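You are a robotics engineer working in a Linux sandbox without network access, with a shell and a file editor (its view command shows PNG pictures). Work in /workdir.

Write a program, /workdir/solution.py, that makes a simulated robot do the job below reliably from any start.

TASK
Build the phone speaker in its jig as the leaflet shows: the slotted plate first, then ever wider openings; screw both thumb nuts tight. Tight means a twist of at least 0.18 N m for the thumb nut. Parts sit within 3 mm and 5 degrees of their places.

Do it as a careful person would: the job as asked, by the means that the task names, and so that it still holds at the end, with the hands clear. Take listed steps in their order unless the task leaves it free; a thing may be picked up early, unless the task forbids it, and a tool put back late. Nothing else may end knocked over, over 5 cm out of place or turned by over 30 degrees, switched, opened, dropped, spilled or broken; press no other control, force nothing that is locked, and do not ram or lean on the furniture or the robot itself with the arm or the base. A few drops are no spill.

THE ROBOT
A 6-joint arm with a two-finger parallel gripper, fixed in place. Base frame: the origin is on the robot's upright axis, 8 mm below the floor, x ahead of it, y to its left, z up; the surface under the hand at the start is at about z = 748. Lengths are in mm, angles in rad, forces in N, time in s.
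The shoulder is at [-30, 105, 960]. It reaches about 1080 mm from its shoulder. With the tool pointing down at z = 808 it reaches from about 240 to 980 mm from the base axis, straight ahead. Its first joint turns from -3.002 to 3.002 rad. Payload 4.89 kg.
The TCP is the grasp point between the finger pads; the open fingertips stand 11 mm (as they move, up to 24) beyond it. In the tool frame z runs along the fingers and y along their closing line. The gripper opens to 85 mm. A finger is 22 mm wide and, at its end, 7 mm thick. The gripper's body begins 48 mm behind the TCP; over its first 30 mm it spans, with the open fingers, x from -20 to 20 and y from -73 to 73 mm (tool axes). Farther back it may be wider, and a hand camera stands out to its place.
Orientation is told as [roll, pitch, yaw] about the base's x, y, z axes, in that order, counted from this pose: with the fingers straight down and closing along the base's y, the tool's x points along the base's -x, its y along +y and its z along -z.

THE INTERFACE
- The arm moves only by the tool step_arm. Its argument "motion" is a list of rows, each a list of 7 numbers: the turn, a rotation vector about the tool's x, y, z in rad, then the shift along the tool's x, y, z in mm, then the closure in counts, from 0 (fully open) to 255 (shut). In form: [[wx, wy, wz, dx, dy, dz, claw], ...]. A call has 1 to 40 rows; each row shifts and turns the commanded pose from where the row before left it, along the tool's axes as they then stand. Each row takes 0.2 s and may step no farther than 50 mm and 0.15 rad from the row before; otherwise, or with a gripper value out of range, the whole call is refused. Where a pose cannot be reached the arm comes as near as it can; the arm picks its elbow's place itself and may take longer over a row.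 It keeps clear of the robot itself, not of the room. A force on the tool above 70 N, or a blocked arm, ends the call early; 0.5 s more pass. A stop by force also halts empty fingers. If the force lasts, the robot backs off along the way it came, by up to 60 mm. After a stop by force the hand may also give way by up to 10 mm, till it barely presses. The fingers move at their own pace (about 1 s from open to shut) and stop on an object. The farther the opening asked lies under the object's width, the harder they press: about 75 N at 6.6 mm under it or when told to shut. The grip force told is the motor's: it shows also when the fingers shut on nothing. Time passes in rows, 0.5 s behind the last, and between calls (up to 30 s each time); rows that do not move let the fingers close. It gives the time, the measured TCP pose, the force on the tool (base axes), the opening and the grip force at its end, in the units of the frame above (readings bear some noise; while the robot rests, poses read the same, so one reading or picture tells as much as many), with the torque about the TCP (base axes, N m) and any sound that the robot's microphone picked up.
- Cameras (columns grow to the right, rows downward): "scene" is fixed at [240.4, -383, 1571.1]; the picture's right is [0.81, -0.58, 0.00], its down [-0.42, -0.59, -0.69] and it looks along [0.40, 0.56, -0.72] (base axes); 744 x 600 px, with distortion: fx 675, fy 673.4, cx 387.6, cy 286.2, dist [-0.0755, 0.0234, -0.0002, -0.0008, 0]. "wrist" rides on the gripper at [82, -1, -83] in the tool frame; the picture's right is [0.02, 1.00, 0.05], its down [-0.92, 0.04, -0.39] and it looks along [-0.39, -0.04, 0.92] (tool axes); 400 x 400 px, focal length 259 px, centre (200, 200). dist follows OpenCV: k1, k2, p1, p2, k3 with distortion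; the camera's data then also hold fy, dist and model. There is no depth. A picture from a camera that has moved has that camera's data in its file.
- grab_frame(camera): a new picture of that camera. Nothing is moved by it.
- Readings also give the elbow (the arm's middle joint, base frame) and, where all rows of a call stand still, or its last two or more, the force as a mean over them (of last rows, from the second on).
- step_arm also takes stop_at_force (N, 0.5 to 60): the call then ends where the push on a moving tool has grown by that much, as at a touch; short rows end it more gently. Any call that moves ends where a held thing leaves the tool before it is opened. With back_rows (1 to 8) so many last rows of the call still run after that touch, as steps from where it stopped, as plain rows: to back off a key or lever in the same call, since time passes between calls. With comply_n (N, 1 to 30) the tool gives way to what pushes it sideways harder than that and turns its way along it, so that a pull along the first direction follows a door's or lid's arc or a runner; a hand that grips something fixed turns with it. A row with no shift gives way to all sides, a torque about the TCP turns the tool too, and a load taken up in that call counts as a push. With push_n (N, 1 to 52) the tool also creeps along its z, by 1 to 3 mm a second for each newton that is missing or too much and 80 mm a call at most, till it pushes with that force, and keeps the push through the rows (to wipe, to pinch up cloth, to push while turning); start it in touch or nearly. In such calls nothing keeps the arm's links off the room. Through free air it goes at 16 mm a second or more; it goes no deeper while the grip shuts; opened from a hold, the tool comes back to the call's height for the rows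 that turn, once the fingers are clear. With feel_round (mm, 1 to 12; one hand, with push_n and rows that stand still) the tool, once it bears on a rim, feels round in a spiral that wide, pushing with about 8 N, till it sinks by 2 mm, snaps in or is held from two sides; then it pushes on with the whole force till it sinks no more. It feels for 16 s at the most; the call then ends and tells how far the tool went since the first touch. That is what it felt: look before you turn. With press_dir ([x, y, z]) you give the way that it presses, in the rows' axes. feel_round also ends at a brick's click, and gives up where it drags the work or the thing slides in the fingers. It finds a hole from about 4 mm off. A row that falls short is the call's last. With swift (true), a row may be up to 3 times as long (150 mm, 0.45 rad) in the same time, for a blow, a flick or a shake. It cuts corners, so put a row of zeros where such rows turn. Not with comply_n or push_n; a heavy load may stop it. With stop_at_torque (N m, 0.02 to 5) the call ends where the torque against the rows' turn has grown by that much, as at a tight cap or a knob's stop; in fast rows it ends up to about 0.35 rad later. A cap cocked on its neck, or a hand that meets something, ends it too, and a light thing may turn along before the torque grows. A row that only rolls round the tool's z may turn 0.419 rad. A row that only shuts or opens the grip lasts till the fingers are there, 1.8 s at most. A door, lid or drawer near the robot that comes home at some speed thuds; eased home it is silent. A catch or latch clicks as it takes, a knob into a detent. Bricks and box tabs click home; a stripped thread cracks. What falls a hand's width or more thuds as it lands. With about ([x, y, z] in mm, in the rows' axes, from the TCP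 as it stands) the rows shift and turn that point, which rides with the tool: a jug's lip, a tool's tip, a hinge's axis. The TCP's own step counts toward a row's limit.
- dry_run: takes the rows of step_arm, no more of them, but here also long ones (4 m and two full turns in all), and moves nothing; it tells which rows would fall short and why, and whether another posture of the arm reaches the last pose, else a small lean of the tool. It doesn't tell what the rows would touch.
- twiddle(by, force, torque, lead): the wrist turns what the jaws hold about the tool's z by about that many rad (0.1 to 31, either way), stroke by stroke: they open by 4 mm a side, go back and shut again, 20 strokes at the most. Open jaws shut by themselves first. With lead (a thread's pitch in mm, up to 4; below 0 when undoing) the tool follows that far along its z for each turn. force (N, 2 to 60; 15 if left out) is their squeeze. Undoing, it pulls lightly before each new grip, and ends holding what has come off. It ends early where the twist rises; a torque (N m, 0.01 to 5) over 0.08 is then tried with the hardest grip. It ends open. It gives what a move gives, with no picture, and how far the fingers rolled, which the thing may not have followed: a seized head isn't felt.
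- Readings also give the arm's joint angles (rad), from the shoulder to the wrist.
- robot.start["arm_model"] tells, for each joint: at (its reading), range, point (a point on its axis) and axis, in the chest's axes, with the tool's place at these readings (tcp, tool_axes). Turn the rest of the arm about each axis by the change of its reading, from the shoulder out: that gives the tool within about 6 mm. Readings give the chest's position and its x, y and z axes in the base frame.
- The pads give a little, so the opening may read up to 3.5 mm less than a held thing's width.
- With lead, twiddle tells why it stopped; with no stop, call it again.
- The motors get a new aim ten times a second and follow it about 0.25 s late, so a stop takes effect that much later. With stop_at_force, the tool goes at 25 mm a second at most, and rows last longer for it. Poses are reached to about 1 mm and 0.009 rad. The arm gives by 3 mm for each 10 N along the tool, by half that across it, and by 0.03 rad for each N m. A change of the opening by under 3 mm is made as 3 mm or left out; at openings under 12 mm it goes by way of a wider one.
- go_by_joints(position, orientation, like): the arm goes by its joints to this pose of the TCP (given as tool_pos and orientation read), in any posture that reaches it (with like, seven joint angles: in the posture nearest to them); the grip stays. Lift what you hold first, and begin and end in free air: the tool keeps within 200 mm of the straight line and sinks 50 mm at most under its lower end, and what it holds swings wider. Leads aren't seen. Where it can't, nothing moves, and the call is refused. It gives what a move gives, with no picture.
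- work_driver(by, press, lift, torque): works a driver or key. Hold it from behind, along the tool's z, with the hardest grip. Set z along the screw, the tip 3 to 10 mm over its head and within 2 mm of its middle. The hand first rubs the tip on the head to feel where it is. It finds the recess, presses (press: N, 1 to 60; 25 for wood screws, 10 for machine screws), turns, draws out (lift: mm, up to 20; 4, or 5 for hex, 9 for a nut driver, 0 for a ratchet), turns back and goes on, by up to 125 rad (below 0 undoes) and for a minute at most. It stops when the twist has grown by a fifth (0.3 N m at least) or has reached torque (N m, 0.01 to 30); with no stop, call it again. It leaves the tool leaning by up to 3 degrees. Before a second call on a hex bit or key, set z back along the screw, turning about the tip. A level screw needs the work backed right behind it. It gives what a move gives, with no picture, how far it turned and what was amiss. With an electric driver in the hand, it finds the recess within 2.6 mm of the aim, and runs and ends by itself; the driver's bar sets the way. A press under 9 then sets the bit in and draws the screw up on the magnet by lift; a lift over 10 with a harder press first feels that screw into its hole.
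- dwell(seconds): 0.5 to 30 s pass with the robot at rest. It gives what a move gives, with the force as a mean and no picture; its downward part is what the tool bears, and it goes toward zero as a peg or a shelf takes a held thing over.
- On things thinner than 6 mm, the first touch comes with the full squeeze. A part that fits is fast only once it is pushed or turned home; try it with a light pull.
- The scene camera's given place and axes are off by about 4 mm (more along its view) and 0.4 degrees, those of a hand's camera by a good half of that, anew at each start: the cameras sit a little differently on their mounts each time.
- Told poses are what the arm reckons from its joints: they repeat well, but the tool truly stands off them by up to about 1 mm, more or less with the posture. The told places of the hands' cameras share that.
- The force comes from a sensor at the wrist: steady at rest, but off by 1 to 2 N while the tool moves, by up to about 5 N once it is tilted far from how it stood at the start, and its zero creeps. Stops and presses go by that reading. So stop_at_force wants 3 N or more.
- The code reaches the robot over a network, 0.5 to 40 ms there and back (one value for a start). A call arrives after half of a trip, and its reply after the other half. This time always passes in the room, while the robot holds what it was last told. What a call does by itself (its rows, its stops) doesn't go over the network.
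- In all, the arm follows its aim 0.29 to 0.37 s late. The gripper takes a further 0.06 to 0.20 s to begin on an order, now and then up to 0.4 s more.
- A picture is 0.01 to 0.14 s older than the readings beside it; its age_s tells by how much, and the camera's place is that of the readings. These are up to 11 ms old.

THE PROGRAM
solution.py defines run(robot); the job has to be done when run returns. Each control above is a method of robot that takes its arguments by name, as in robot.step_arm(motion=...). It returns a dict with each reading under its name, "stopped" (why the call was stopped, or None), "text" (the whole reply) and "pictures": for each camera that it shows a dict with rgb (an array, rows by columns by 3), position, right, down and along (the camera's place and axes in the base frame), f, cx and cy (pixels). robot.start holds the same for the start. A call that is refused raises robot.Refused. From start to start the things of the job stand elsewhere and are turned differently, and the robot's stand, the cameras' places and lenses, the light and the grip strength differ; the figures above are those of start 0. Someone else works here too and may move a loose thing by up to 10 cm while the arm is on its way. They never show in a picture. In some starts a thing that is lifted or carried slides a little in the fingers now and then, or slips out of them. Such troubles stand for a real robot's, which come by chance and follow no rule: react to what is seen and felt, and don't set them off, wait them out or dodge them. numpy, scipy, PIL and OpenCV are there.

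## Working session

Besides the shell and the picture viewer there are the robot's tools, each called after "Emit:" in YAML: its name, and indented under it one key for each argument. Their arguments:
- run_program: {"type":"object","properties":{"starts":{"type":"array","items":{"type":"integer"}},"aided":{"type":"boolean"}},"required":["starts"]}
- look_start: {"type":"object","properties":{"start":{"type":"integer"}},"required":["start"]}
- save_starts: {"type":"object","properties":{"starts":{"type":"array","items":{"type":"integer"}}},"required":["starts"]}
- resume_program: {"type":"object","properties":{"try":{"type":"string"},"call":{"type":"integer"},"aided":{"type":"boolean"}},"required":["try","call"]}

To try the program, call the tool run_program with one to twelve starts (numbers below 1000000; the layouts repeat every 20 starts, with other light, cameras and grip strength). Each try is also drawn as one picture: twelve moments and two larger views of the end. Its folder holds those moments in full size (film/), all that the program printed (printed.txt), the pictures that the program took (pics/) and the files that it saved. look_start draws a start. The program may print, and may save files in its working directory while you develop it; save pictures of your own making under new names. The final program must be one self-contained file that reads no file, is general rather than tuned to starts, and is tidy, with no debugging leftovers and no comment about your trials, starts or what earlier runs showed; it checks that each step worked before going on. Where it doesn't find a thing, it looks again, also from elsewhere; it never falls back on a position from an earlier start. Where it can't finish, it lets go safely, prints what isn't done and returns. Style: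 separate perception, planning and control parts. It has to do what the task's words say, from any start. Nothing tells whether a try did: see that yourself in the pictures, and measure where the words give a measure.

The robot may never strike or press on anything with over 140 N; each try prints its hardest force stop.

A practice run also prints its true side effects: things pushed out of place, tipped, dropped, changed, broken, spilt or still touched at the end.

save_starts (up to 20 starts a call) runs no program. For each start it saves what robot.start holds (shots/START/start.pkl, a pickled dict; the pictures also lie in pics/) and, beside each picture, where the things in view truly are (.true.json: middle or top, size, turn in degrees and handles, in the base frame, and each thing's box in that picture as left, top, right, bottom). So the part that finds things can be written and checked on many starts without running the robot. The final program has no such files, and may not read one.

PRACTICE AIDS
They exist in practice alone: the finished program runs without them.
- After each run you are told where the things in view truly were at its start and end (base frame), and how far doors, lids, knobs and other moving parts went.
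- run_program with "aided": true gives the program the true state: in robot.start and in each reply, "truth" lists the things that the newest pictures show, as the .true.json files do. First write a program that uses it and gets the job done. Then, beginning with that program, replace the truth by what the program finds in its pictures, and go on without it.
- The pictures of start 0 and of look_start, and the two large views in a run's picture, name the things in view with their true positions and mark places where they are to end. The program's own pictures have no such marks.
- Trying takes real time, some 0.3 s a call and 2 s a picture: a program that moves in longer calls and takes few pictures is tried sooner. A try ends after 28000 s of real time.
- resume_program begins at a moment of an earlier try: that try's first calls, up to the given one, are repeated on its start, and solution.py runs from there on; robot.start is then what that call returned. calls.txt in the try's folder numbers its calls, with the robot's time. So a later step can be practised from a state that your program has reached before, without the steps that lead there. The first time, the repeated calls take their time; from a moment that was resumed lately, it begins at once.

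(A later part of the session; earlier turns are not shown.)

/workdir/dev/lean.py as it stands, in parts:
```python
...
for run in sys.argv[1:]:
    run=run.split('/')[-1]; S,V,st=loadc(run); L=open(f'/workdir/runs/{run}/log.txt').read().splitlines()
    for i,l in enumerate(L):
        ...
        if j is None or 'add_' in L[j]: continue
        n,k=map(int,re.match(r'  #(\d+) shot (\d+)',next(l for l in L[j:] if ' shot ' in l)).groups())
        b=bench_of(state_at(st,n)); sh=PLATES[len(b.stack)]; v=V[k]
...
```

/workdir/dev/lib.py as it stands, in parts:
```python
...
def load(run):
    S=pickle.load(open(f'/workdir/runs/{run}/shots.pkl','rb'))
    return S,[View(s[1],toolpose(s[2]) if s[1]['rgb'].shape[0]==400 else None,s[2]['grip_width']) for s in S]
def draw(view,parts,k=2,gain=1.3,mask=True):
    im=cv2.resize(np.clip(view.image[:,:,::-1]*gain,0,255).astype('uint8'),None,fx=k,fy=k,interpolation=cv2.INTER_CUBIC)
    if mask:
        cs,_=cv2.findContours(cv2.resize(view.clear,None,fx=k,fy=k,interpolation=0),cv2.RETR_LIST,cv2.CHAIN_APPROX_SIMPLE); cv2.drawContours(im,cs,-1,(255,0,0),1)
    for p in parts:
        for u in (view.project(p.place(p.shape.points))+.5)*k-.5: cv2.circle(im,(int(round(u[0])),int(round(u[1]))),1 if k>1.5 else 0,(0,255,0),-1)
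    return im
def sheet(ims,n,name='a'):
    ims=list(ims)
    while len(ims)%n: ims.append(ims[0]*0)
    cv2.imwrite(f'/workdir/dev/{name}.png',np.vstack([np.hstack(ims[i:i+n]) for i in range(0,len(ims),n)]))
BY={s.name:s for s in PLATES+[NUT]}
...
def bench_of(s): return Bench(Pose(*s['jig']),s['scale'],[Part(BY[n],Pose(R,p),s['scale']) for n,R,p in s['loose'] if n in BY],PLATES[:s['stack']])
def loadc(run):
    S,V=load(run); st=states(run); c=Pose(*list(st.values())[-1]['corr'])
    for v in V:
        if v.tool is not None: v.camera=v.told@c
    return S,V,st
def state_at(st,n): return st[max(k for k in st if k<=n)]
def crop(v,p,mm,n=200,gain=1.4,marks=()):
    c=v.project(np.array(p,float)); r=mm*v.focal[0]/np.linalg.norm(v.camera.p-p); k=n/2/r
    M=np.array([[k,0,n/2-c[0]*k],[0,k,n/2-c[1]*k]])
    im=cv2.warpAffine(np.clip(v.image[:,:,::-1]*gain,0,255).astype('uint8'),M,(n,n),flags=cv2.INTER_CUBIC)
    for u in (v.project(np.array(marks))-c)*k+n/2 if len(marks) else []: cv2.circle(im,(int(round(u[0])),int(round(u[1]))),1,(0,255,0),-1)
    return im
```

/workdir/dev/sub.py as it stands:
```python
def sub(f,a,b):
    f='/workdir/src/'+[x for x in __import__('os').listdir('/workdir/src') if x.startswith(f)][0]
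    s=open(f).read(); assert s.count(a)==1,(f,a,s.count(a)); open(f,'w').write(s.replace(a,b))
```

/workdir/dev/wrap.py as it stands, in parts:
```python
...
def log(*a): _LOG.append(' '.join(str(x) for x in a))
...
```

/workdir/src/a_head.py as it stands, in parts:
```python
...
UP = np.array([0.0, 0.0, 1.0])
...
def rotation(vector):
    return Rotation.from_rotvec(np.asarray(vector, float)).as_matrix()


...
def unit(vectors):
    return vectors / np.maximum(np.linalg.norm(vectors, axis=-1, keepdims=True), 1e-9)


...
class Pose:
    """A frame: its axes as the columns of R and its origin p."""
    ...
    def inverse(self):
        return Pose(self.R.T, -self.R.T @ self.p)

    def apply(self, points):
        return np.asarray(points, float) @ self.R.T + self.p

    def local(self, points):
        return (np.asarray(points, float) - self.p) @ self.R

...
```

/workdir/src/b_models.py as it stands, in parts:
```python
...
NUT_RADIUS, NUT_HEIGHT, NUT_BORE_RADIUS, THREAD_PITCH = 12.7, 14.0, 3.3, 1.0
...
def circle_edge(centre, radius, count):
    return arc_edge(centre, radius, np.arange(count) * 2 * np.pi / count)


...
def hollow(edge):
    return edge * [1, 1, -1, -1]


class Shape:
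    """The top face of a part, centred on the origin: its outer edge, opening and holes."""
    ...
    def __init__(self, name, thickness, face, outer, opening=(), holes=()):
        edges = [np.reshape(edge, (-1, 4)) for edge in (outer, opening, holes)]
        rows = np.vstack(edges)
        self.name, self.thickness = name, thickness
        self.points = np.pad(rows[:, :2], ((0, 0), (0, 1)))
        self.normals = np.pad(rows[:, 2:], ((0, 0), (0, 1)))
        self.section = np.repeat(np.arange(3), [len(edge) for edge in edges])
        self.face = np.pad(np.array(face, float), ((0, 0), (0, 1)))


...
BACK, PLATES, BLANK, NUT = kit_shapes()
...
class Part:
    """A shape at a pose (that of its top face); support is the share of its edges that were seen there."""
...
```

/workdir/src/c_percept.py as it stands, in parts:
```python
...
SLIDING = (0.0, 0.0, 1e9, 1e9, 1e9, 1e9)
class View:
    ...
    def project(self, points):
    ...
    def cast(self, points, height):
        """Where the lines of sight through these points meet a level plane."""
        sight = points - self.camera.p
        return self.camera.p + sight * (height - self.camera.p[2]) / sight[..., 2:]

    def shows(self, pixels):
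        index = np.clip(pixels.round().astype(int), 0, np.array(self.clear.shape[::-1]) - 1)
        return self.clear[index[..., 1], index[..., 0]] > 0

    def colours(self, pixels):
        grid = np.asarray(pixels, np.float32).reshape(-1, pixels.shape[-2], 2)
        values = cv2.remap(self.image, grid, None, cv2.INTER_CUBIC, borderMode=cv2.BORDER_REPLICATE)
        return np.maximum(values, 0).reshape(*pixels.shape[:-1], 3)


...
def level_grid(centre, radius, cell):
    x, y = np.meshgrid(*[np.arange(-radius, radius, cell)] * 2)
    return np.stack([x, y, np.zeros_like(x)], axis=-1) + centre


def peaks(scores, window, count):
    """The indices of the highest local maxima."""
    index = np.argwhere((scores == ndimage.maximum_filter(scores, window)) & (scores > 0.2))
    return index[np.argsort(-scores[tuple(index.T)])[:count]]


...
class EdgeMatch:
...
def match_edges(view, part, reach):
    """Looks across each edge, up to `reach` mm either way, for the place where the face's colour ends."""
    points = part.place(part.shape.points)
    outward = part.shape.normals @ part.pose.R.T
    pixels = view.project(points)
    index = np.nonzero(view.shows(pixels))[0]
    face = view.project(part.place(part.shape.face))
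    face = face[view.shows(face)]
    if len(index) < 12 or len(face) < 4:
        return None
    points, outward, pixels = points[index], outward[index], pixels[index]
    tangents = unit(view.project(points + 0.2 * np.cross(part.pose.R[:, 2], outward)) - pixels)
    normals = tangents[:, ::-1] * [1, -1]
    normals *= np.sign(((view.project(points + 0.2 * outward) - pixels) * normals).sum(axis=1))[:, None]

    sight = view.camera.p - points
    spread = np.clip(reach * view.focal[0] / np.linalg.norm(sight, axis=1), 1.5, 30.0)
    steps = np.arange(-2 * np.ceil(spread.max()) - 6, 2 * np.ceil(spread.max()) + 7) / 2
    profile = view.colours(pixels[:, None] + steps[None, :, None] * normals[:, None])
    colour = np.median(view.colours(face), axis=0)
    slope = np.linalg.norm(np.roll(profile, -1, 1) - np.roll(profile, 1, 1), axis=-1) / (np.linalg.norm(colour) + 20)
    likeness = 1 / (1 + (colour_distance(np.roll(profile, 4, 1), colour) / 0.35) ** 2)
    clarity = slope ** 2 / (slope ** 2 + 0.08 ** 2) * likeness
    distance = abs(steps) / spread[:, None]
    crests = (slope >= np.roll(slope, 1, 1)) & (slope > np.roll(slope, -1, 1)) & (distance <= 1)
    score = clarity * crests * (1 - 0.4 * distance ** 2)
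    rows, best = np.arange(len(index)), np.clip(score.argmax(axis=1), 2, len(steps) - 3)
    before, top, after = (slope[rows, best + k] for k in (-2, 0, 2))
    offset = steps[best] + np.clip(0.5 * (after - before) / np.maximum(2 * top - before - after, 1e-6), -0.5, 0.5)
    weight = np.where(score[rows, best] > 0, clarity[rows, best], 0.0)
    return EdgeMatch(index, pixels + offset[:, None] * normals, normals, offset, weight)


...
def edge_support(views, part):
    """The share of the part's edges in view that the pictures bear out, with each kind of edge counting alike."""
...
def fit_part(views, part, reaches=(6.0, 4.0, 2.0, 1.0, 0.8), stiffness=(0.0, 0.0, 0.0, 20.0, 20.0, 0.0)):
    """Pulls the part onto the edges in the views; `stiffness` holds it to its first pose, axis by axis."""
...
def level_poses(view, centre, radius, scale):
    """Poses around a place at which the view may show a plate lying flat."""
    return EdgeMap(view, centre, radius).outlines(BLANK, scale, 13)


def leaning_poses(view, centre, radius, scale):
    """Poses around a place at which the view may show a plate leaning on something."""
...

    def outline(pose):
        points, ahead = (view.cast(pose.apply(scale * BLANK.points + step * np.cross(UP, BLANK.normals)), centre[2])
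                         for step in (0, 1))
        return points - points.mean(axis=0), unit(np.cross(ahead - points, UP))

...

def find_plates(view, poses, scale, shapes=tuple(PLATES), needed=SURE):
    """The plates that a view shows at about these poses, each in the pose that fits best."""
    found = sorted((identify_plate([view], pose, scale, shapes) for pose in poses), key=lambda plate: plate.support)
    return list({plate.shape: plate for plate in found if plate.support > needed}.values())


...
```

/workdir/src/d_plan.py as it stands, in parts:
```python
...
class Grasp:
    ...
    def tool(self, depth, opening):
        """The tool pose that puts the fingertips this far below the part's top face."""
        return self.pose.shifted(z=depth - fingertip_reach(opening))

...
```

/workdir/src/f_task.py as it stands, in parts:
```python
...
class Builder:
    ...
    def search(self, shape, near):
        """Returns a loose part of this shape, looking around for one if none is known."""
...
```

View /workdir/dev/a.png

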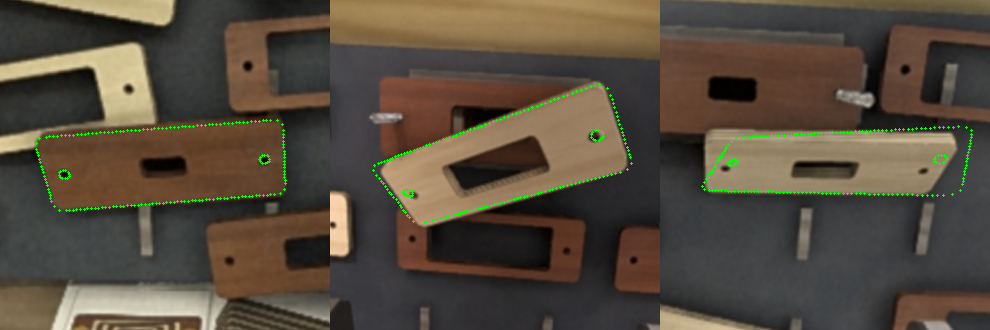

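```bash
cd /workdir; python - <<'E'
s=open('src/c_percept.py').read()
a=s.index('    def outline(pose):'); b=s.index('def find_plates(')
s=s[:a]+'''    rim, outward = scale * BLANK.points[BLANK.section == Shape.OUTER], BLANK.normals[BLANK.section == Shape.OUTER]

    def silhouette(pose):
        wall_in_view = (outward * (pose.local(view.camera.p) - rim)).sum(axis=1, keepdims=True) > 0
        edge = rim - wall_in_view * scale * BLANK.thickness * UP
        points, ahead = (view.cast(pose.apply(edge + step * np.cross(UP, outward)), centre[2]) for step in (0, 1))
        return points - view.cast(pose.p, centre[2]), unit(np.cross(ahead - points, UP))

    scores, choices = [], []
    for turn in turns:
        by_stance = np.array([edges.scores(*silhouette(turn @ stance)) for stance in stances])
        scores.append(by_stance.max(axis=0))
        choices.append(by_stance.argmax(axis=0))
    for k, row, column in peaks(np.array(scores), 5, 60):
        pose = turns[k] @ stances[choices[k][row, column]]
        shift = edges.places[row, column] - view.cast(pose.p, centre[2])
        sight = view.camera.local(view.cast(pose.apply(rim), centre[2]) + shift)
        _, vectors, places, _ = cv2.solvePnPGeneric(rim, sight[:, :2] / sight[:, 2:], np.eye(3), None, flags=cv2.SOLVEPNP_IPPE)
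        for vector, place in zip(vectors, places):
            if np.isfinite(vector).all():
                yield view.camera @ Pose(rotation(vector.ravel()), place.ravel())


'''+s[b:]
s=s.replace('''3.0))]

    rim, outward''','''3.0))]
    rim, outward''')
open('src/c_percept.py','w').write(s)
E
cat > dev/lean2.py <<'E'
exec(open('/workdir/dev/lib.py').read())
ims=[]
for run,k0,c in (('014_start112',24,[669,-248,778]),('014_start117',50,[661,40,842]),('014_start119',35,[681,136,777])):
    S,V,st=loadc(run); b=bench_of(state_at(st,S[k0][0])); sh=PLATES[len(b.stack)]; c=np.array(c,float); print(run,end=' ')
    for k in range(k0,k0+9):
        v=V[k]; near=v.cast(v.camera.apply([0,-.25,1]),b.board_height)
        if abs(near-c).max()>200: continue
        f=[p for p in find_plates(v,leaning_poses(v,near,260.,b.scale),b.scale,PLATES[len(b.stack):],needed=0.3) if np.linalg.norm(p.pose.p-c)<30]
        p=max(f,key=lambda p:p.support,default=None)
        print(k,'-' if p is None else '%s s%.2f e%.0f t%.0f v%.0f'%(p.shape is sh,p.support,np.linalg.norm(p.place([0,0,-4.5])-c),np.degrees(p.pose.tilt),np.degrees(np.arccos(unit(v.camera.p-c)@p.pose.R[:,2]))),end=' | ')
        if k==k0: ims.append(crop(v,c,100,330,1.2,marks=p.place(p.shape.points[::2]) if p else ()))
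    print()
sheet(ims,3)
E
python dev/lean2.py
```

```text
014_start112 24 True s0.64 e3 t8 v23 | 25 True s0.71 e7 t11 v33 | 26 - | 
014_start117 50 True s0.60 e5 t21 v29 | 51 True s0.87 e1 t25 v21 | 52 - | 
014_start119 35 True s0.99 e2 t41 v53 | 36 True s0.97 e1 t42 v43 | 37 False s0.64 e23 t34 v63 | 38 False s0.50 e28 t21 v34 | 40 - | 
```

View /workdir/dev/a.png

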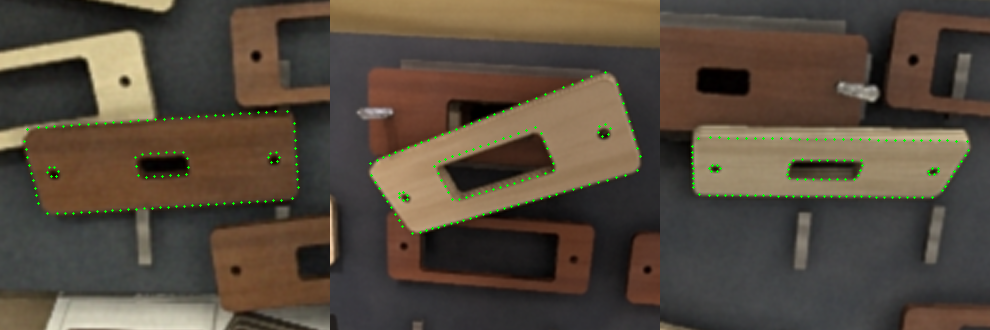

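```bash
cd /workdir; cat > dev/regress.py <<'E'
# refits held plates, picks, seats and survey views of recorded runs; saves results for comparing
exec(open('/workdir/dev/lib.py').read())
import re
def parse(l):
    m=re.search(r'<([a-z][a-z 0-9]*) \[([^]]*)\] rv\[([^]]*)\] yaw (\S+) s',l); return BY[m.group(1)],np.array(m.group(2).split(),float),np.radians(np.array(m.group(3).split(),float)),np.radians(float(m.group(4)))
out={}
for run in sys.argv[2:]:
    run=run.split('/')[-1]; S,V,st=loadc(run); L=open(f'/workdir/runs/{run}/log.txt').read().splitlines(); b0=bench_of(list(st.values())[0]); sc=b0.scale; ks=[]
    for i,l in enumerate(L):
        m=re.match(r'  #(\d+) shot (\d+)',l)
        if m: n=int(m.group(1)); ks.append(int(m.group(2)))
        if l.startswith('>> look_at_held') and ' shot ' in L[i+1]:
            k=int(L[i+1].split()[2]); sh,p,rv,y=parse(l); R=rotation(y*UP)@rotation([*rv,0])@np.diag([1,-1,-1.])
            f=fit_part([V[k]],Part(sh,V[k].tool@Pose(R,p),sc)); q=V[k].tool.inverse()@f.pose
            out['held',run,k]=(f.support,q.p[1],np.degrees(q.R[2,1]),*q.p[[0,2]]-p[[0,2]])
        if l.startswith('>> refit') and 'plate' in l and L[i+1].startswith('<<'):
            sh,p,rv,y=parse(l); vs=[V[k] for k in ks[-(2 if '[. .]' in l else 1):]]
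            f=fit_part(vs,Part(sh,Pose(rotation(y*UP)@rotation([*rv,0]),p),sc))
            wrong=max(edge_support(vs,replace(f,shape=s)) for s in PLATES if s is not sh)
            T=[t for t in S[ks[-1]][3] or [] if 'plate' in t['name']]; c=f.place([0,0,-sh.thickness/2]); t=min(T,key=lambda t:np.linalg.norm(t['centre']-c),default=None)
            ok=t and np.linalg.norm(t['centre']-c)<20
            out['refit%d'%len(vs),run,ks[-1]]=(edge_support(vs[-1:],f),f.support-wrong,np.linalg.norm(t['centre']-c) if ok else np.nan,abs(np.degrees(f.pose.tilt)-min(t['tilt'],180-t['tilt'])) if ok else np.nan)
    for k in (3,4,5):
        for p in find_plates(V[k],level_poses(V[k],b0.place([0,90,4]),400.,sc),sc,needed=.5):
            t=min(b0.loose,key=lambda q:np.linalg.norm(q.pose.p-p.pose.p))
            if np.linalg.norm(t.pose.p-p.pose.p)<25: out['right' if t.shape is p.shape else 'wrong',run,k,p.shape.name]=(p.support,np.linalg.norm(t.pose.p-p.pose.p))
pickle.dump(out,open(f'/workdir/dev/{sys.argv[1]}.pkl','wb'))
for kind in ('held','refit1','refit2','right','wrong'):
    A=np.array([v for k,v in out.items() if k[0]==kind])
    if len(A): print(kind,len(A),*[np.nanpercentile(c,[0,5,50,95,100]) for c in A.T])
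E
export OMP_NUM_THREADS=1 OPENBLAS_NUM_THREADS=1
python dev/regress.py old runs/012_* runs/014_* > dev/o1.txt 2>&1 &
sleep 5
python - <<'E'
exec(open('dev/sub.py').read())
sub('c','''    steps = np.arange(-2 * np.ceil(spread.max()) - 6, 2 * np.ceil(spread.max()) + 7) / 2
''','''    wall = ((view.project(points - part.scale * part.shape.walls[index, None] * part.pose.R[:, 2]) - pixels) * normals).sum(axis=1)
    wall *= (wall > 2.0) & (wall < 40.0)
    steps = np.arange(-2 * np.ceil(spread.max()) - 6, 2 * np.ceil((spread + wall).max()) + 7) / 2
''')
sub('c','''    distance = abs(steps) / spread[:, None]
''','''    beyond = np.where(steps > 0.65 * wall[:, None], wall[:, None], 0.0)
    distance = abs(steps - beyond) / spread[:, None]
''')
sub('c','''(1 - 0.4 * distance ** 2)
''','''(1 - 0.4 * distance ** 2) * np.where(beyond > 0, 0.5, 1.0)
''')
sub('c','''    offset = steps[best] + np.clip(''','''    offset = steps[best] - beyond[rows, best]
    offset += np.clip(''')
sub('c','''for the place where the face's colour ends."""''','''for the place where the face's colour ends.

    A wall in view may have the face's shade, so its lower edge is accepted in place of its upper one.
    """''')
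sub('b','''        self.face = np''','''        self.walls = np.where(self.section == self.HOLES, 0.0, thickness)
        self.face = np''')
E
python dev/regress.py new runs/012_* runs/014_* > dev/o2.txt 2>&1; wait; cat dev/o1.txt; echo; cat dev/o2.txt; python dev/lean2.py
```

```text
held 172 [0.57 0.8  0.9  0.98 1.  ] [-20.28 -19.56  -0.12  14.17  22.03] [-3.49 -2.36 -0.26  2.01  3.  ] [-0.75 -0.47  0.02  0.49  0.88] [-1.17 -0.46  0.05  0.86  2.96]
refit1 139 [0.64 0.83 0.98 1.   1.  ] [0.11 0.22 0.34 0.39 0.4 ] [0.29 0.49 0.92 1.78 3.07] [0.02 0.14 0.75 2.73 5.95]
refit2 138 [0.67 0.79 0.96 1.   1.  ] [0.21 0.27 0.34 0.39 0.4 ] [0.06 0.47 0.97 1.78 1.89] [0.01 0.09 0.42 1.78 2.04]
right 270 [0.69 0.84 0.99 1.   1.  ] [ 0.2   0.6   2.02  6.98 12.13]
wrong 1 [0.71 0.71 0.71 0.71 0.71] [3.88 3.88 3.88 3.88 3.88]

held 172 [0.58 0.81 0.92 0.99 1.  ] [-20.28 -19.56  -0.13  14.17  22.03] [-3.49 -2.37 -0.19  1.89  3.17] [-0.75 -0.47  0.03  0.49  0.88] [-1.16 -0.46  0.06  0.86  2.96]
refit1 139 [0.65 0.83 0.98 1.   1.  ] [0.11 0.2  0.33 0.39 0.4 ] [0.3  0.49 0.93 1.78 3.07] [0.02 0.14 0.75 2.76 5.95]
refit2 138 [0.67 0.79 0.97 1.   1.  ] [0.18 0.23 0.33 0.38 0.39] [0.06 0.46 0.97 1.78 1.89] [0.01 0.09 0.42 1.77 2.05]
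right 271 [0.69 0.83 0.99 1.   1.  ] [ 0.2   0.59  2.03  6.97 12.13]
wrong 1 [0.72 0.72 0.72 0.72 0.72] [3.88 3.88 3.88 3.88 3.88]
014_start112 24 True s0.98 e1 t16 v30 | 25 True s0.73 e7 t11 v33 | 26 True s0.98 e1 t16 v33 | 
014_start117 50 True s0.60 e5 t21 v29 | 51 True s0.88 e1 t25 v21 | 52 - | 
014_start119 35 True s0.99 e2 t41 v53 | 36 True s0.98 e2 t41 v42 | 37 False s0.64 e24 t34 v63 | 38 False s0.51 e25 t23 v35 | 40 - | 
```

```bash
cd /workdir; python - <<'E'
exec(open('/workdir/dev/lib.py').read())
o=pickle.load(open('dev/new.pkl','rb'))
ims=[]
W=[k for k in o if k[0]=='wrong']+sorted((k for k in o if k[0]=='held'),key=lambda k:o[k][0])[:3:2]+sorted((k for k in o if k[0]=='refit1'),key=lambda k:o[k][0])[:1]
for k in W:
    print(k,np.array(o[k])); S,V,st=loadc(k[1]); v=V[k[2]]; b=bench_of(list(st.values())[0])
    if k[0]=='wrong':
        p=[p for p in find_plates(v,level_poses(v,b.place([0,90,4]),400.,b.scale),b.scale,needed=.5) if p.shape.name==k[3]][0]; ims.append(crop(v,p.pose.p,100,300,1.3,marks=p.place(p.shape.points[::2])))
    else: ims.append(cv2.resize(draw(v,[],1,1.3,True),(300,300),interpolation=cv2.INTER_AREA))
sheet(ims,4)
E
```

```text
('wrong', '012_start102', 3, 'horn plate 2') [0.72 3.88]
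('held', '014_start116', 26) [ 0.58 12.9  -2.25  0.45 -0.18]
('held', '014_start118', 27) [  0.65 -16.93  -3.49   0.56  -0.03]
('refit1', '012_start102', 49) [0.65 0.11  nan  nan]
```

View /workdir/dev/a.png

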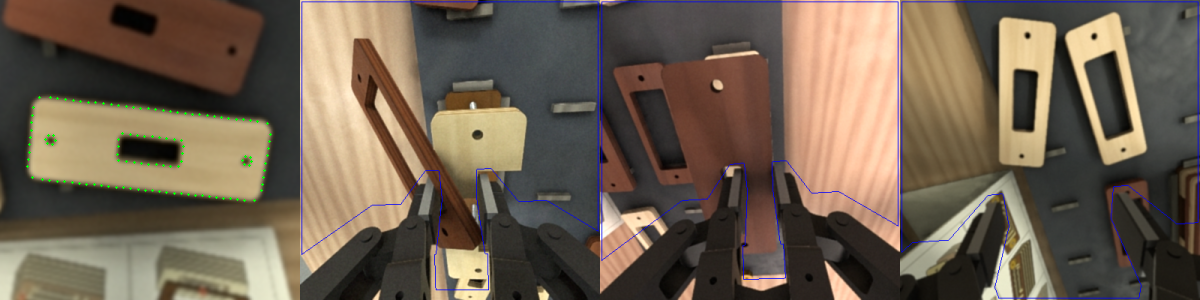

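```bash
cd /workdir; grep "<< survey" runs/012_start102/log.txt | sed -E 's/ rv\[[^]]*\] yaw [-0-9.]+//g; s/ +/ /g; s/\.[0-9]+ / /g'; grep "<< pick" runs/012_start102/log.txt | cut -c1-24 | tr '\n' ' '; grep "<< search" runs/012_start102/log.txt | cut -c10-50 | head -6
```

```text
<< survey <bench [ 628 -105 760.54] L157 [<horn plate 6 [ 707 -313 764.97] s0.93> <slotted plate [ 825 -111 767.67] s0.94> <horn plate 1 [835 73 764.55] s0.79> <horn plate 3 [ 583 -305 764.02] s0.95> <horn plate 5 [645 99 763 ] s0.95> <horn plate 7 [ 728 -118 764.18] s0.99> <thumb nut [727 191 771.79] s0.93> <thumb nut [ 653 -423 771.99] s0.78>]> 
<< pick <slotted plate [ << pick <horn plate 1 [- << pick <horn plate 2 [  << pick <horn plate 3 [-  <slotted plate [ 825.2  -111.6   767.67]
 <horn plate 1 [835.89  73.8  764.55] rv[
 <horn plate 1 [749.24  81.69 766.86] rv[
 <horn plate 2 [835.76  74.92 769.07] rv[
 <horn plate 3 [ 583.89 -305.66  764.02] 
 <horn plate 4 [ 790.74 -336.55  768.28] 
```

```bash
cd /workdir; cat > dev/brass.py <<'E'
exec(open('/workdir/dev/lib.py').read())
S,V,st=loadc('012_start111'); b=bench_of(list(st.values())[0]); R=[]
for rc in np.arange(6.5,9.6,.25):
  for hc in np.arange(2,5.1,.5):
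    sh=Shape('n',14.,circle_edge((0,0),5.5,12)[:,:2],circle_edge((0,0),NUT_RADIUS,40),circle_edge((0,0),rc,24),hollow(circle_edge((0,0),3.3,20)))
    sh.points[sh.section==0,2]=-hc; sh.walls[:]=0
    p=fit_part([V[84],V[85]],Part(sh,Pose(p=np.array([625.4,-261,b.board_height+14*b.scale])),b.scale),(3,1.5,.8),SLIDING)
    e=np.mean([np.minimum(abs(match_edges(v,p,.8).offset),1).mean() for v in (V[84],V[85])]); R.append((round(e,3),round(p.support,2),rc,hc))
print(np.array(sorted(R)[:4]))
def spots(view, centre, radius, scale):
    places=level_grid(centre,radius,2.0); px=view.project(places); c=view.colours(px)
    y=np.log((np.minimum(c[...,0],c[...,1])+8)/(c[...,2]+8))
    inner=ndimage.median_filter(y,9); ring=np.hypot(*np.mgrid[-13:14,-13:14]).round()==13
    outer=ndimage.percentile_filter(y,85,footprint=ring)
    s=(inner-outer)*ndimage.binary_erosion(view.shows(px),iterations=5)
    s=cv2.GaussianBlur(s,(0,0),1.5)
    i=np.argwhere((s==ndimage.maximum_filter(s,15))&(s>0.02)); i=i[np.argsort(-s[tuple(i.T)])[:6]]
    return [(places[r,c_],s[r,c_]) for r,c_ in i]
for run in sorted(glob.glob('runs/01[24]_*')):
    run=run[5:]; S,V,st=loadc(run); b=bench_of(list(st.values())[0]); N=[p.pose.p for p in b.loose if p.shape is NUT]; pos=[];neg=[(0,0)]
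    for v in V[2:6]:
        for p,s in spots(v,b.place([0,60,0]),450,b.scale):
            if min(np.linalg.norm((p-n)[:2]) for n in N)<20: pos.append(s)
            elif b.jig.local(p)[1]<235: neg.append((round(float(s),2),tuple(b.jig.local(p)[:2].round().tolist())))
    print(run[-3:],len(N),np.array(pos),'neg',max(neg))
E
python dev/brass.py
```

```text
[[0.29 0.93 8.   4.  ]
 [0.29 0.95 8.   3.5 ]
 [0.31 0.93 8.   4.5 ]
 [0.31 0.95 8.25 3.5 ]]
102 2 [1.04 1.08 1.04] neg (0.12, (23.0, 127.0))
104 2 [0.72 0.84 0.81] neg (0.13, (-6.0, 79.0))
105 2 [0.9  0.89 0.99 0.93] neg (0.19, (-2.0, 76.0))
106 2 [1.08 0.9  1.34 1.  ] neg (0.16, (-98.0, 232.0))
108 2 [0.84 0.63 0.82 0.83] neg (0.1, (13.0, 76.0))
109 2 [0.84 0.22 0.39 0.84] neg (0.31, (-5.0, 111.0))
110 2 [0.27 0.27 1.07 0.72] neg (0.15, (26.0, 159.0))
111 2 [1.01 0.98 1.15 1.1 ] neg (0.13, (-204.0, 29.0))
112 2 [0.7  0.37 0.97 0.7 ] neg (0.15, (10.0, 112.0))
113 2 [0.98 0.91 1.11 0.94] neg (0.12, (176.0, 9.0))
114 2 [0.79 0.9  0.93] neg (0.19, (3.0, 124.0))
115 2 [1.2  0.78 0.91 1.17] neg (0.21, (-4.0, 125.0))
116 2 [0.89 0.6  0.9 ] neg (0.2, (8.0, 74.0))
117 2 [0.73 0.63 0.89] neg (0.24, (-119.0, 234.0))
118 2 [0.48 0.53 0.7 ] neg (0.08, (8.0, 78.0))
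119 2 [0.65 0.89 0.47] neg (0.2, (-120.0, 226.0))
```

```bash
cd /workdir && ls . src dev bak runs | head -150 && wc -l src/*.py && cat src/a_head.py src/b_models.py
```

```text
.:
bak
build.sh
dev
pics
runs
shots
solution.py
src
start0

bak:
src_012

dev:
a.png
a.py
b.png
base.py
brass.py
cal0.pkl
cal1.pkl
cal13.pkl
cal15.pkl
cal18.pkl
cal3.pkl
cal4.pkl
cal5.pkl
drop.py
k0.png
k2.png
k7.png
lean.py
lean2.py
lg.sh
lib.py
m0.png
m1.png
m2.png
m3.png
m4.png
mkstate.py
mont.py
new.pkl
nutz.py
o1.txt
o2.txt
old.pkl
regress.py
show.py
state_gen.py
studs.py
sub.py
sum.py
t1.py
t2.py
t3.py
t4.py
t5.py
t6.py
tq.py
turns.py
wrap.py
x1.py
x2.py
x3.py
x4.py
x5.py

runs:
002_start7
003_start7
004_start0
004_start1
004_start13
004_start15
004_start18
004_start3
004_start4
004_start5
005_start7
008_start100
008_start101
008_start103
008_start107
009_start100
009_start101
009_start103
009_start7
010_start100
011_start100
012_start102
012_start104
012_start105
012_start106
012_start108
012_start109
012_start110
012_start111
013_start104
013_start105
014_start112
014_start113
014_start114
014_start115
014_start116
014_start117
014_start118
014_start119

src:
a_head.py
b_models.py
c_percept.py
d_plan.py
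e_arm.py
f_task.py
   83 src/a_head.py
  125 src/b_models.py
  400 src/c_percept.py
  199 src/d_plan.py
  104 src/e_arm.py
  342 src/f_task.py
 1253 total
"""Builds the phone speaker in its jig: slotted plate, seven horn plates, two thumb nuts.

Lengths are in mm, angles in rad and forces in N. The file has four parts:
models (the kit and the gripper), perception, planning and control.
"""
from contextlib import suppress
from dataclasses import dataclass, field, replace
from itertools import combinations, product

import cv2
import numpy as np
from scipy import fft, ndimage
from scipy.spatial.transform import Rotation

# ======================================================================================
# Models
# ======================================================================================

UP = np.array([0.0, 0.0, 1.0])
FINGERS_DOWN = np.diag([-1.0, 1.0, -1.0])


def rotation(vector):
    return Rotation.from_rotvec(np.asarray(vector, float)).as_matrix()


def rotation_vector(matrix):
    return Rotation.from_matrix(matrix).as_rotvec()


def unit(vectors):
    return vectors / np.maximum(np.linalg.norm(vectors, axis=-1, keepdims=True), 1e-9)


def wrap(angle, period=2 * np.pi):
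    return (angle + period / 2) % period - period / 2


@dataclass(frozen=True)
class Pose:
    """A frame: its axes as the columns of R and its origin p."""
    R: np.ndarray = field(default_factory=lambda: np.eye(3))
    p: np.ndarray = field(default_factory=lambda: np.zeros(3))

    @staticmethod
    def level(p, yaw):
        return Pose(rotation(yaw * UP), np.array(p, float))

    def __matmul__(self, other):
        return Pose(self.R @ other.R, self.R @ other.p + self.p)

    def inverse(self):
        return Pose(self.R.T, -self.R.T @ self.p)

    def apply(self, points):
        return np.asarray(points, float) @ self.R.T + self.p

    def local(self, points):
        return (np.asarray(points, float) - self.p) @ self.R

    def shifted(self, x=0.0, y=0.0, z=0.0):
        """Moved along its own axes."""
        return Pose(self.R, self.apply([x, y, z]))

    def raised(self, height):
        return Pose(self.R, self.p + height * UP)

    def at_height(self, z):
        return self.raised(z - self.p[2])

    def turned(self, angle):
        """Turned about its own z."""
        return Pose(self.R @ rotation(angle * UP), self.p)

    @property
    def yaw(self):
        return float(np.arctan2(self.R[1, 0], self.R[0, 0]))

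    @property
    def tilt(self):
        return float(np.arccos(min(1.0, abs(self.R[2, 2]))))


# The kit's drawing. Each kit is larger or smaller by one factor, which is measured.
PLATE_LENGTH, PLATE_WIDTH, CORNER_RADIUS = 160.0, 55.9, 6.4
STUD_OFFSET, STUD_HEIGHT, STUD_RADIUS, STUD_END_RADIUS, HOLE_RADIUS = 66.9, 82.3, 3.0, 2.05, 3.25
NUT_RADIUS, NUT_HEIGHT, NUT_BORE_RADIUS, THREAD_PITCH = 12.7, 14.0, 3.3, 1.0
NOTCH = [(40.9, 28.0), (40.9, 0.0), (17.7, 0.0), (17.7, -11.9)]
BOARD_THICKNESS, RISER_HEIGHT = 20.0, 7.1
USUAL_SCALE = 0.965


def polygon_edge(corners, spacing=2.5):
    """Rows of (x, y, nx, ny) along a line that has the material on its left."""
    rows = []
    for start, end in zip(np.array(corners[:-1], float), np.array(corners[1:], float)):
        length = np.linalg.norm(end - start)
        along = (end - start) / length
        for distance in np.linspace(1.5, length - 1.5, max(2, round(length / spacing))):
            rows.append([*(start + distance * along), along[1], -along[0]])
    return np.array(rows)


def arc_edge(centre, radius, angles):
    normals = np.stack([np.cos(angles), np.sin(angles)], axis=1)
    return np.hstack([np.array(centre) + radius * normals, normals])


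def circle_edge(centre, radius, count):
    return arc_edge(centre, radius, np.arange(count) * 2 * np.pi / count)


def rounded_edge(length, width, radius):
    a, b = length / 2, width / 2
    half = np.vstack([
        polygon_edge([(a, radius - b), (a, b - radius)]),
        arc_edge((a - radius, b - radius), radius, np.radians([25, 65])),
        polygon_edge([(a - radius, b), (radius - a, b)]),
        arc_edge((radius - a, b - radius), radius, np.radians([115, 155]))])
    return np.vstack([half, -half])


def hollow(edge):
    return edge * [1, 1, -1, -1]


class Shape:
    """The top face of a part, centred on the origin: its outer edge, opening and holes."""
    OUTER, OPENING, HOLES = range(3)

    def __init__(self, name, thickness, face, outer, opening=(), holes=()):
        edges = [np.reshape(edge, (-1, 4)) for edge in (outer, opening, holes)]
        rows = np.vstack(edges)
        self.name, self.thickness = name, thickness
        self.points = np.pad(rows[:, :2], ((0, 0), (0, 1)))
        self.normals = np.pad(rows[:, 2:], ((0, 0), (0, 1)))
        self.section = np.repeat(np.arange(3), [len(edge) for edge in edges])
        self.walls = np.where(self.section == self.HOLES, 0.0, thickness)
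        self.face = np.pad(np.array(face, float), ((0, 0), (0, 1)))


def kit_shapes():
    outer = rounded_edge(PLATE_LENGTH, PLATE_WIDTH, CORNER_RADIUS)
    holes = hollow(np.vstack([circle_edge((x, 0), HOLE_RADIUS, 12) for x in (-STUD_OFFSET, STUD_OFFSET)]))
    face = [(x, y) for x in (-74, -67, -60, 60, 67, 74) for y in (-20, -15, -10, 10, 15, 20)]
    notch = polygon_edge(NOTCH + [(-x, y) for x, y in reversed(NOTCH)])
    cut_away = (abs(outer[:, 0]) < NOTCH[0][0] + 1) & (outer[:, 1] > 0)
    plates = [Shape("slotted plate", 12.0, face, outer[~cut_away], notch, holes)]
    for rank in range(7):
        opening = hollow(rounded_edge(31.0 + 12.93 * rank, 14.7 + 4.22 * rank, 3.0))
        plates.append(Shape(f"horn plate {rank + 1}", 9.0, face, outer, opening, holes))
    back = Shape("speaker back", 12.0, face, outer)
    nut = Shape("thumb nut", NUT_HEIGHT, circle_edge((0, 0), 8.0, 12)[:, :2], circle_edge((0, 0), NUT_RADIUS, 40),
                holes=hollow(circle_edge((0, 0), NUT_BORE_RADIUS, 20)))
    return back, plates, Shape("plate", 9.0, face, outer, holes=holes), nut


BACK, PLATES, BLANK, NUT = kit_shapes()
SLOTTED = PLATES[0]


@dataclass(frozen=True)
class Part:
    """A shape at a pose (that of its top face); support is the share of its edges that were seen there."""
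    shape: Shape
    pose: Pose
    scale: float
    support: float = 0.0

    def place(self, points):
        return self.pose.apply(self.scale * np.asarray(points, float))

    @property
    def thickness(self):
        return self.scale * self.shape.thickness


# The gripper, in the tool frame.
FULL_OPENING, FINGER_WIDTH, FINGER_THICKNESS = 85.0, 22.0, 7.0


def fingertip_reach(opening):
    """How far the fingertips stand beyond the TCP: they swing forward on their links as they close."""
    return np.sqrt(57.0 ** 2 - (opening / 2 - 5.0) ** 2) - 32.0


def gripper_blocks(opening):
    """Corner points of convex blocks that enclose the fingers, their links and the gripper's body."""
    inner, tip = opening / 2, fingertip_reach(opening)
    finger = [(x, y, z) for x in (-12, 12)
              for y, z in ((inner, tip + 1), (inner + 9, tip + 1), (inner, tip - 42), (inner + 20, tip - 42))]
    links = [(x, y, z) for x in (-18, 18) for y, z in ((inner + 2, tip - 38), (inner + 28, tip - 38), (8, -66), (75, -66))]
    body = [(x, y, z) for x in (-20, 20) for y in (-45, 45) for z in (-51, -66)]
    return [np.array(block) * [1, side, 1] for block in (finger, links) for side in (-1, 1)] + [np.array(body)]


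def gripper_points(opening):
    """Points spread over the fingers, their links, the gripper's body and the wrist camera."""
    inner, tip = opening / 2, fingertip_reach(opening)
    heights = np.arange(0.0, 100.0, 4.0)
    outer = inner + np.interp(heights, [0, 10, 38, 60], [FINGER_THICKNESS, FINGER_THICKNESS + 1, 17, 31])
    half_widths = np.interp(heights, [38, 60], [FINGER_WIDTH / 2, 20])
    hand = [(share * half_width, side * y, tip - height) for height, edge, half_width in zip(heights, outer, half_widths)
            for share in (-1, -0.5, 0, 0.5, 1) for side in (-1, 1) for y in (edge, inner if height < 60 else 0)]
    camera = product(range(60, 101, 10), range(-20, 21, 10), (-72, -100))
    return np.array([*hand, *camera])
```

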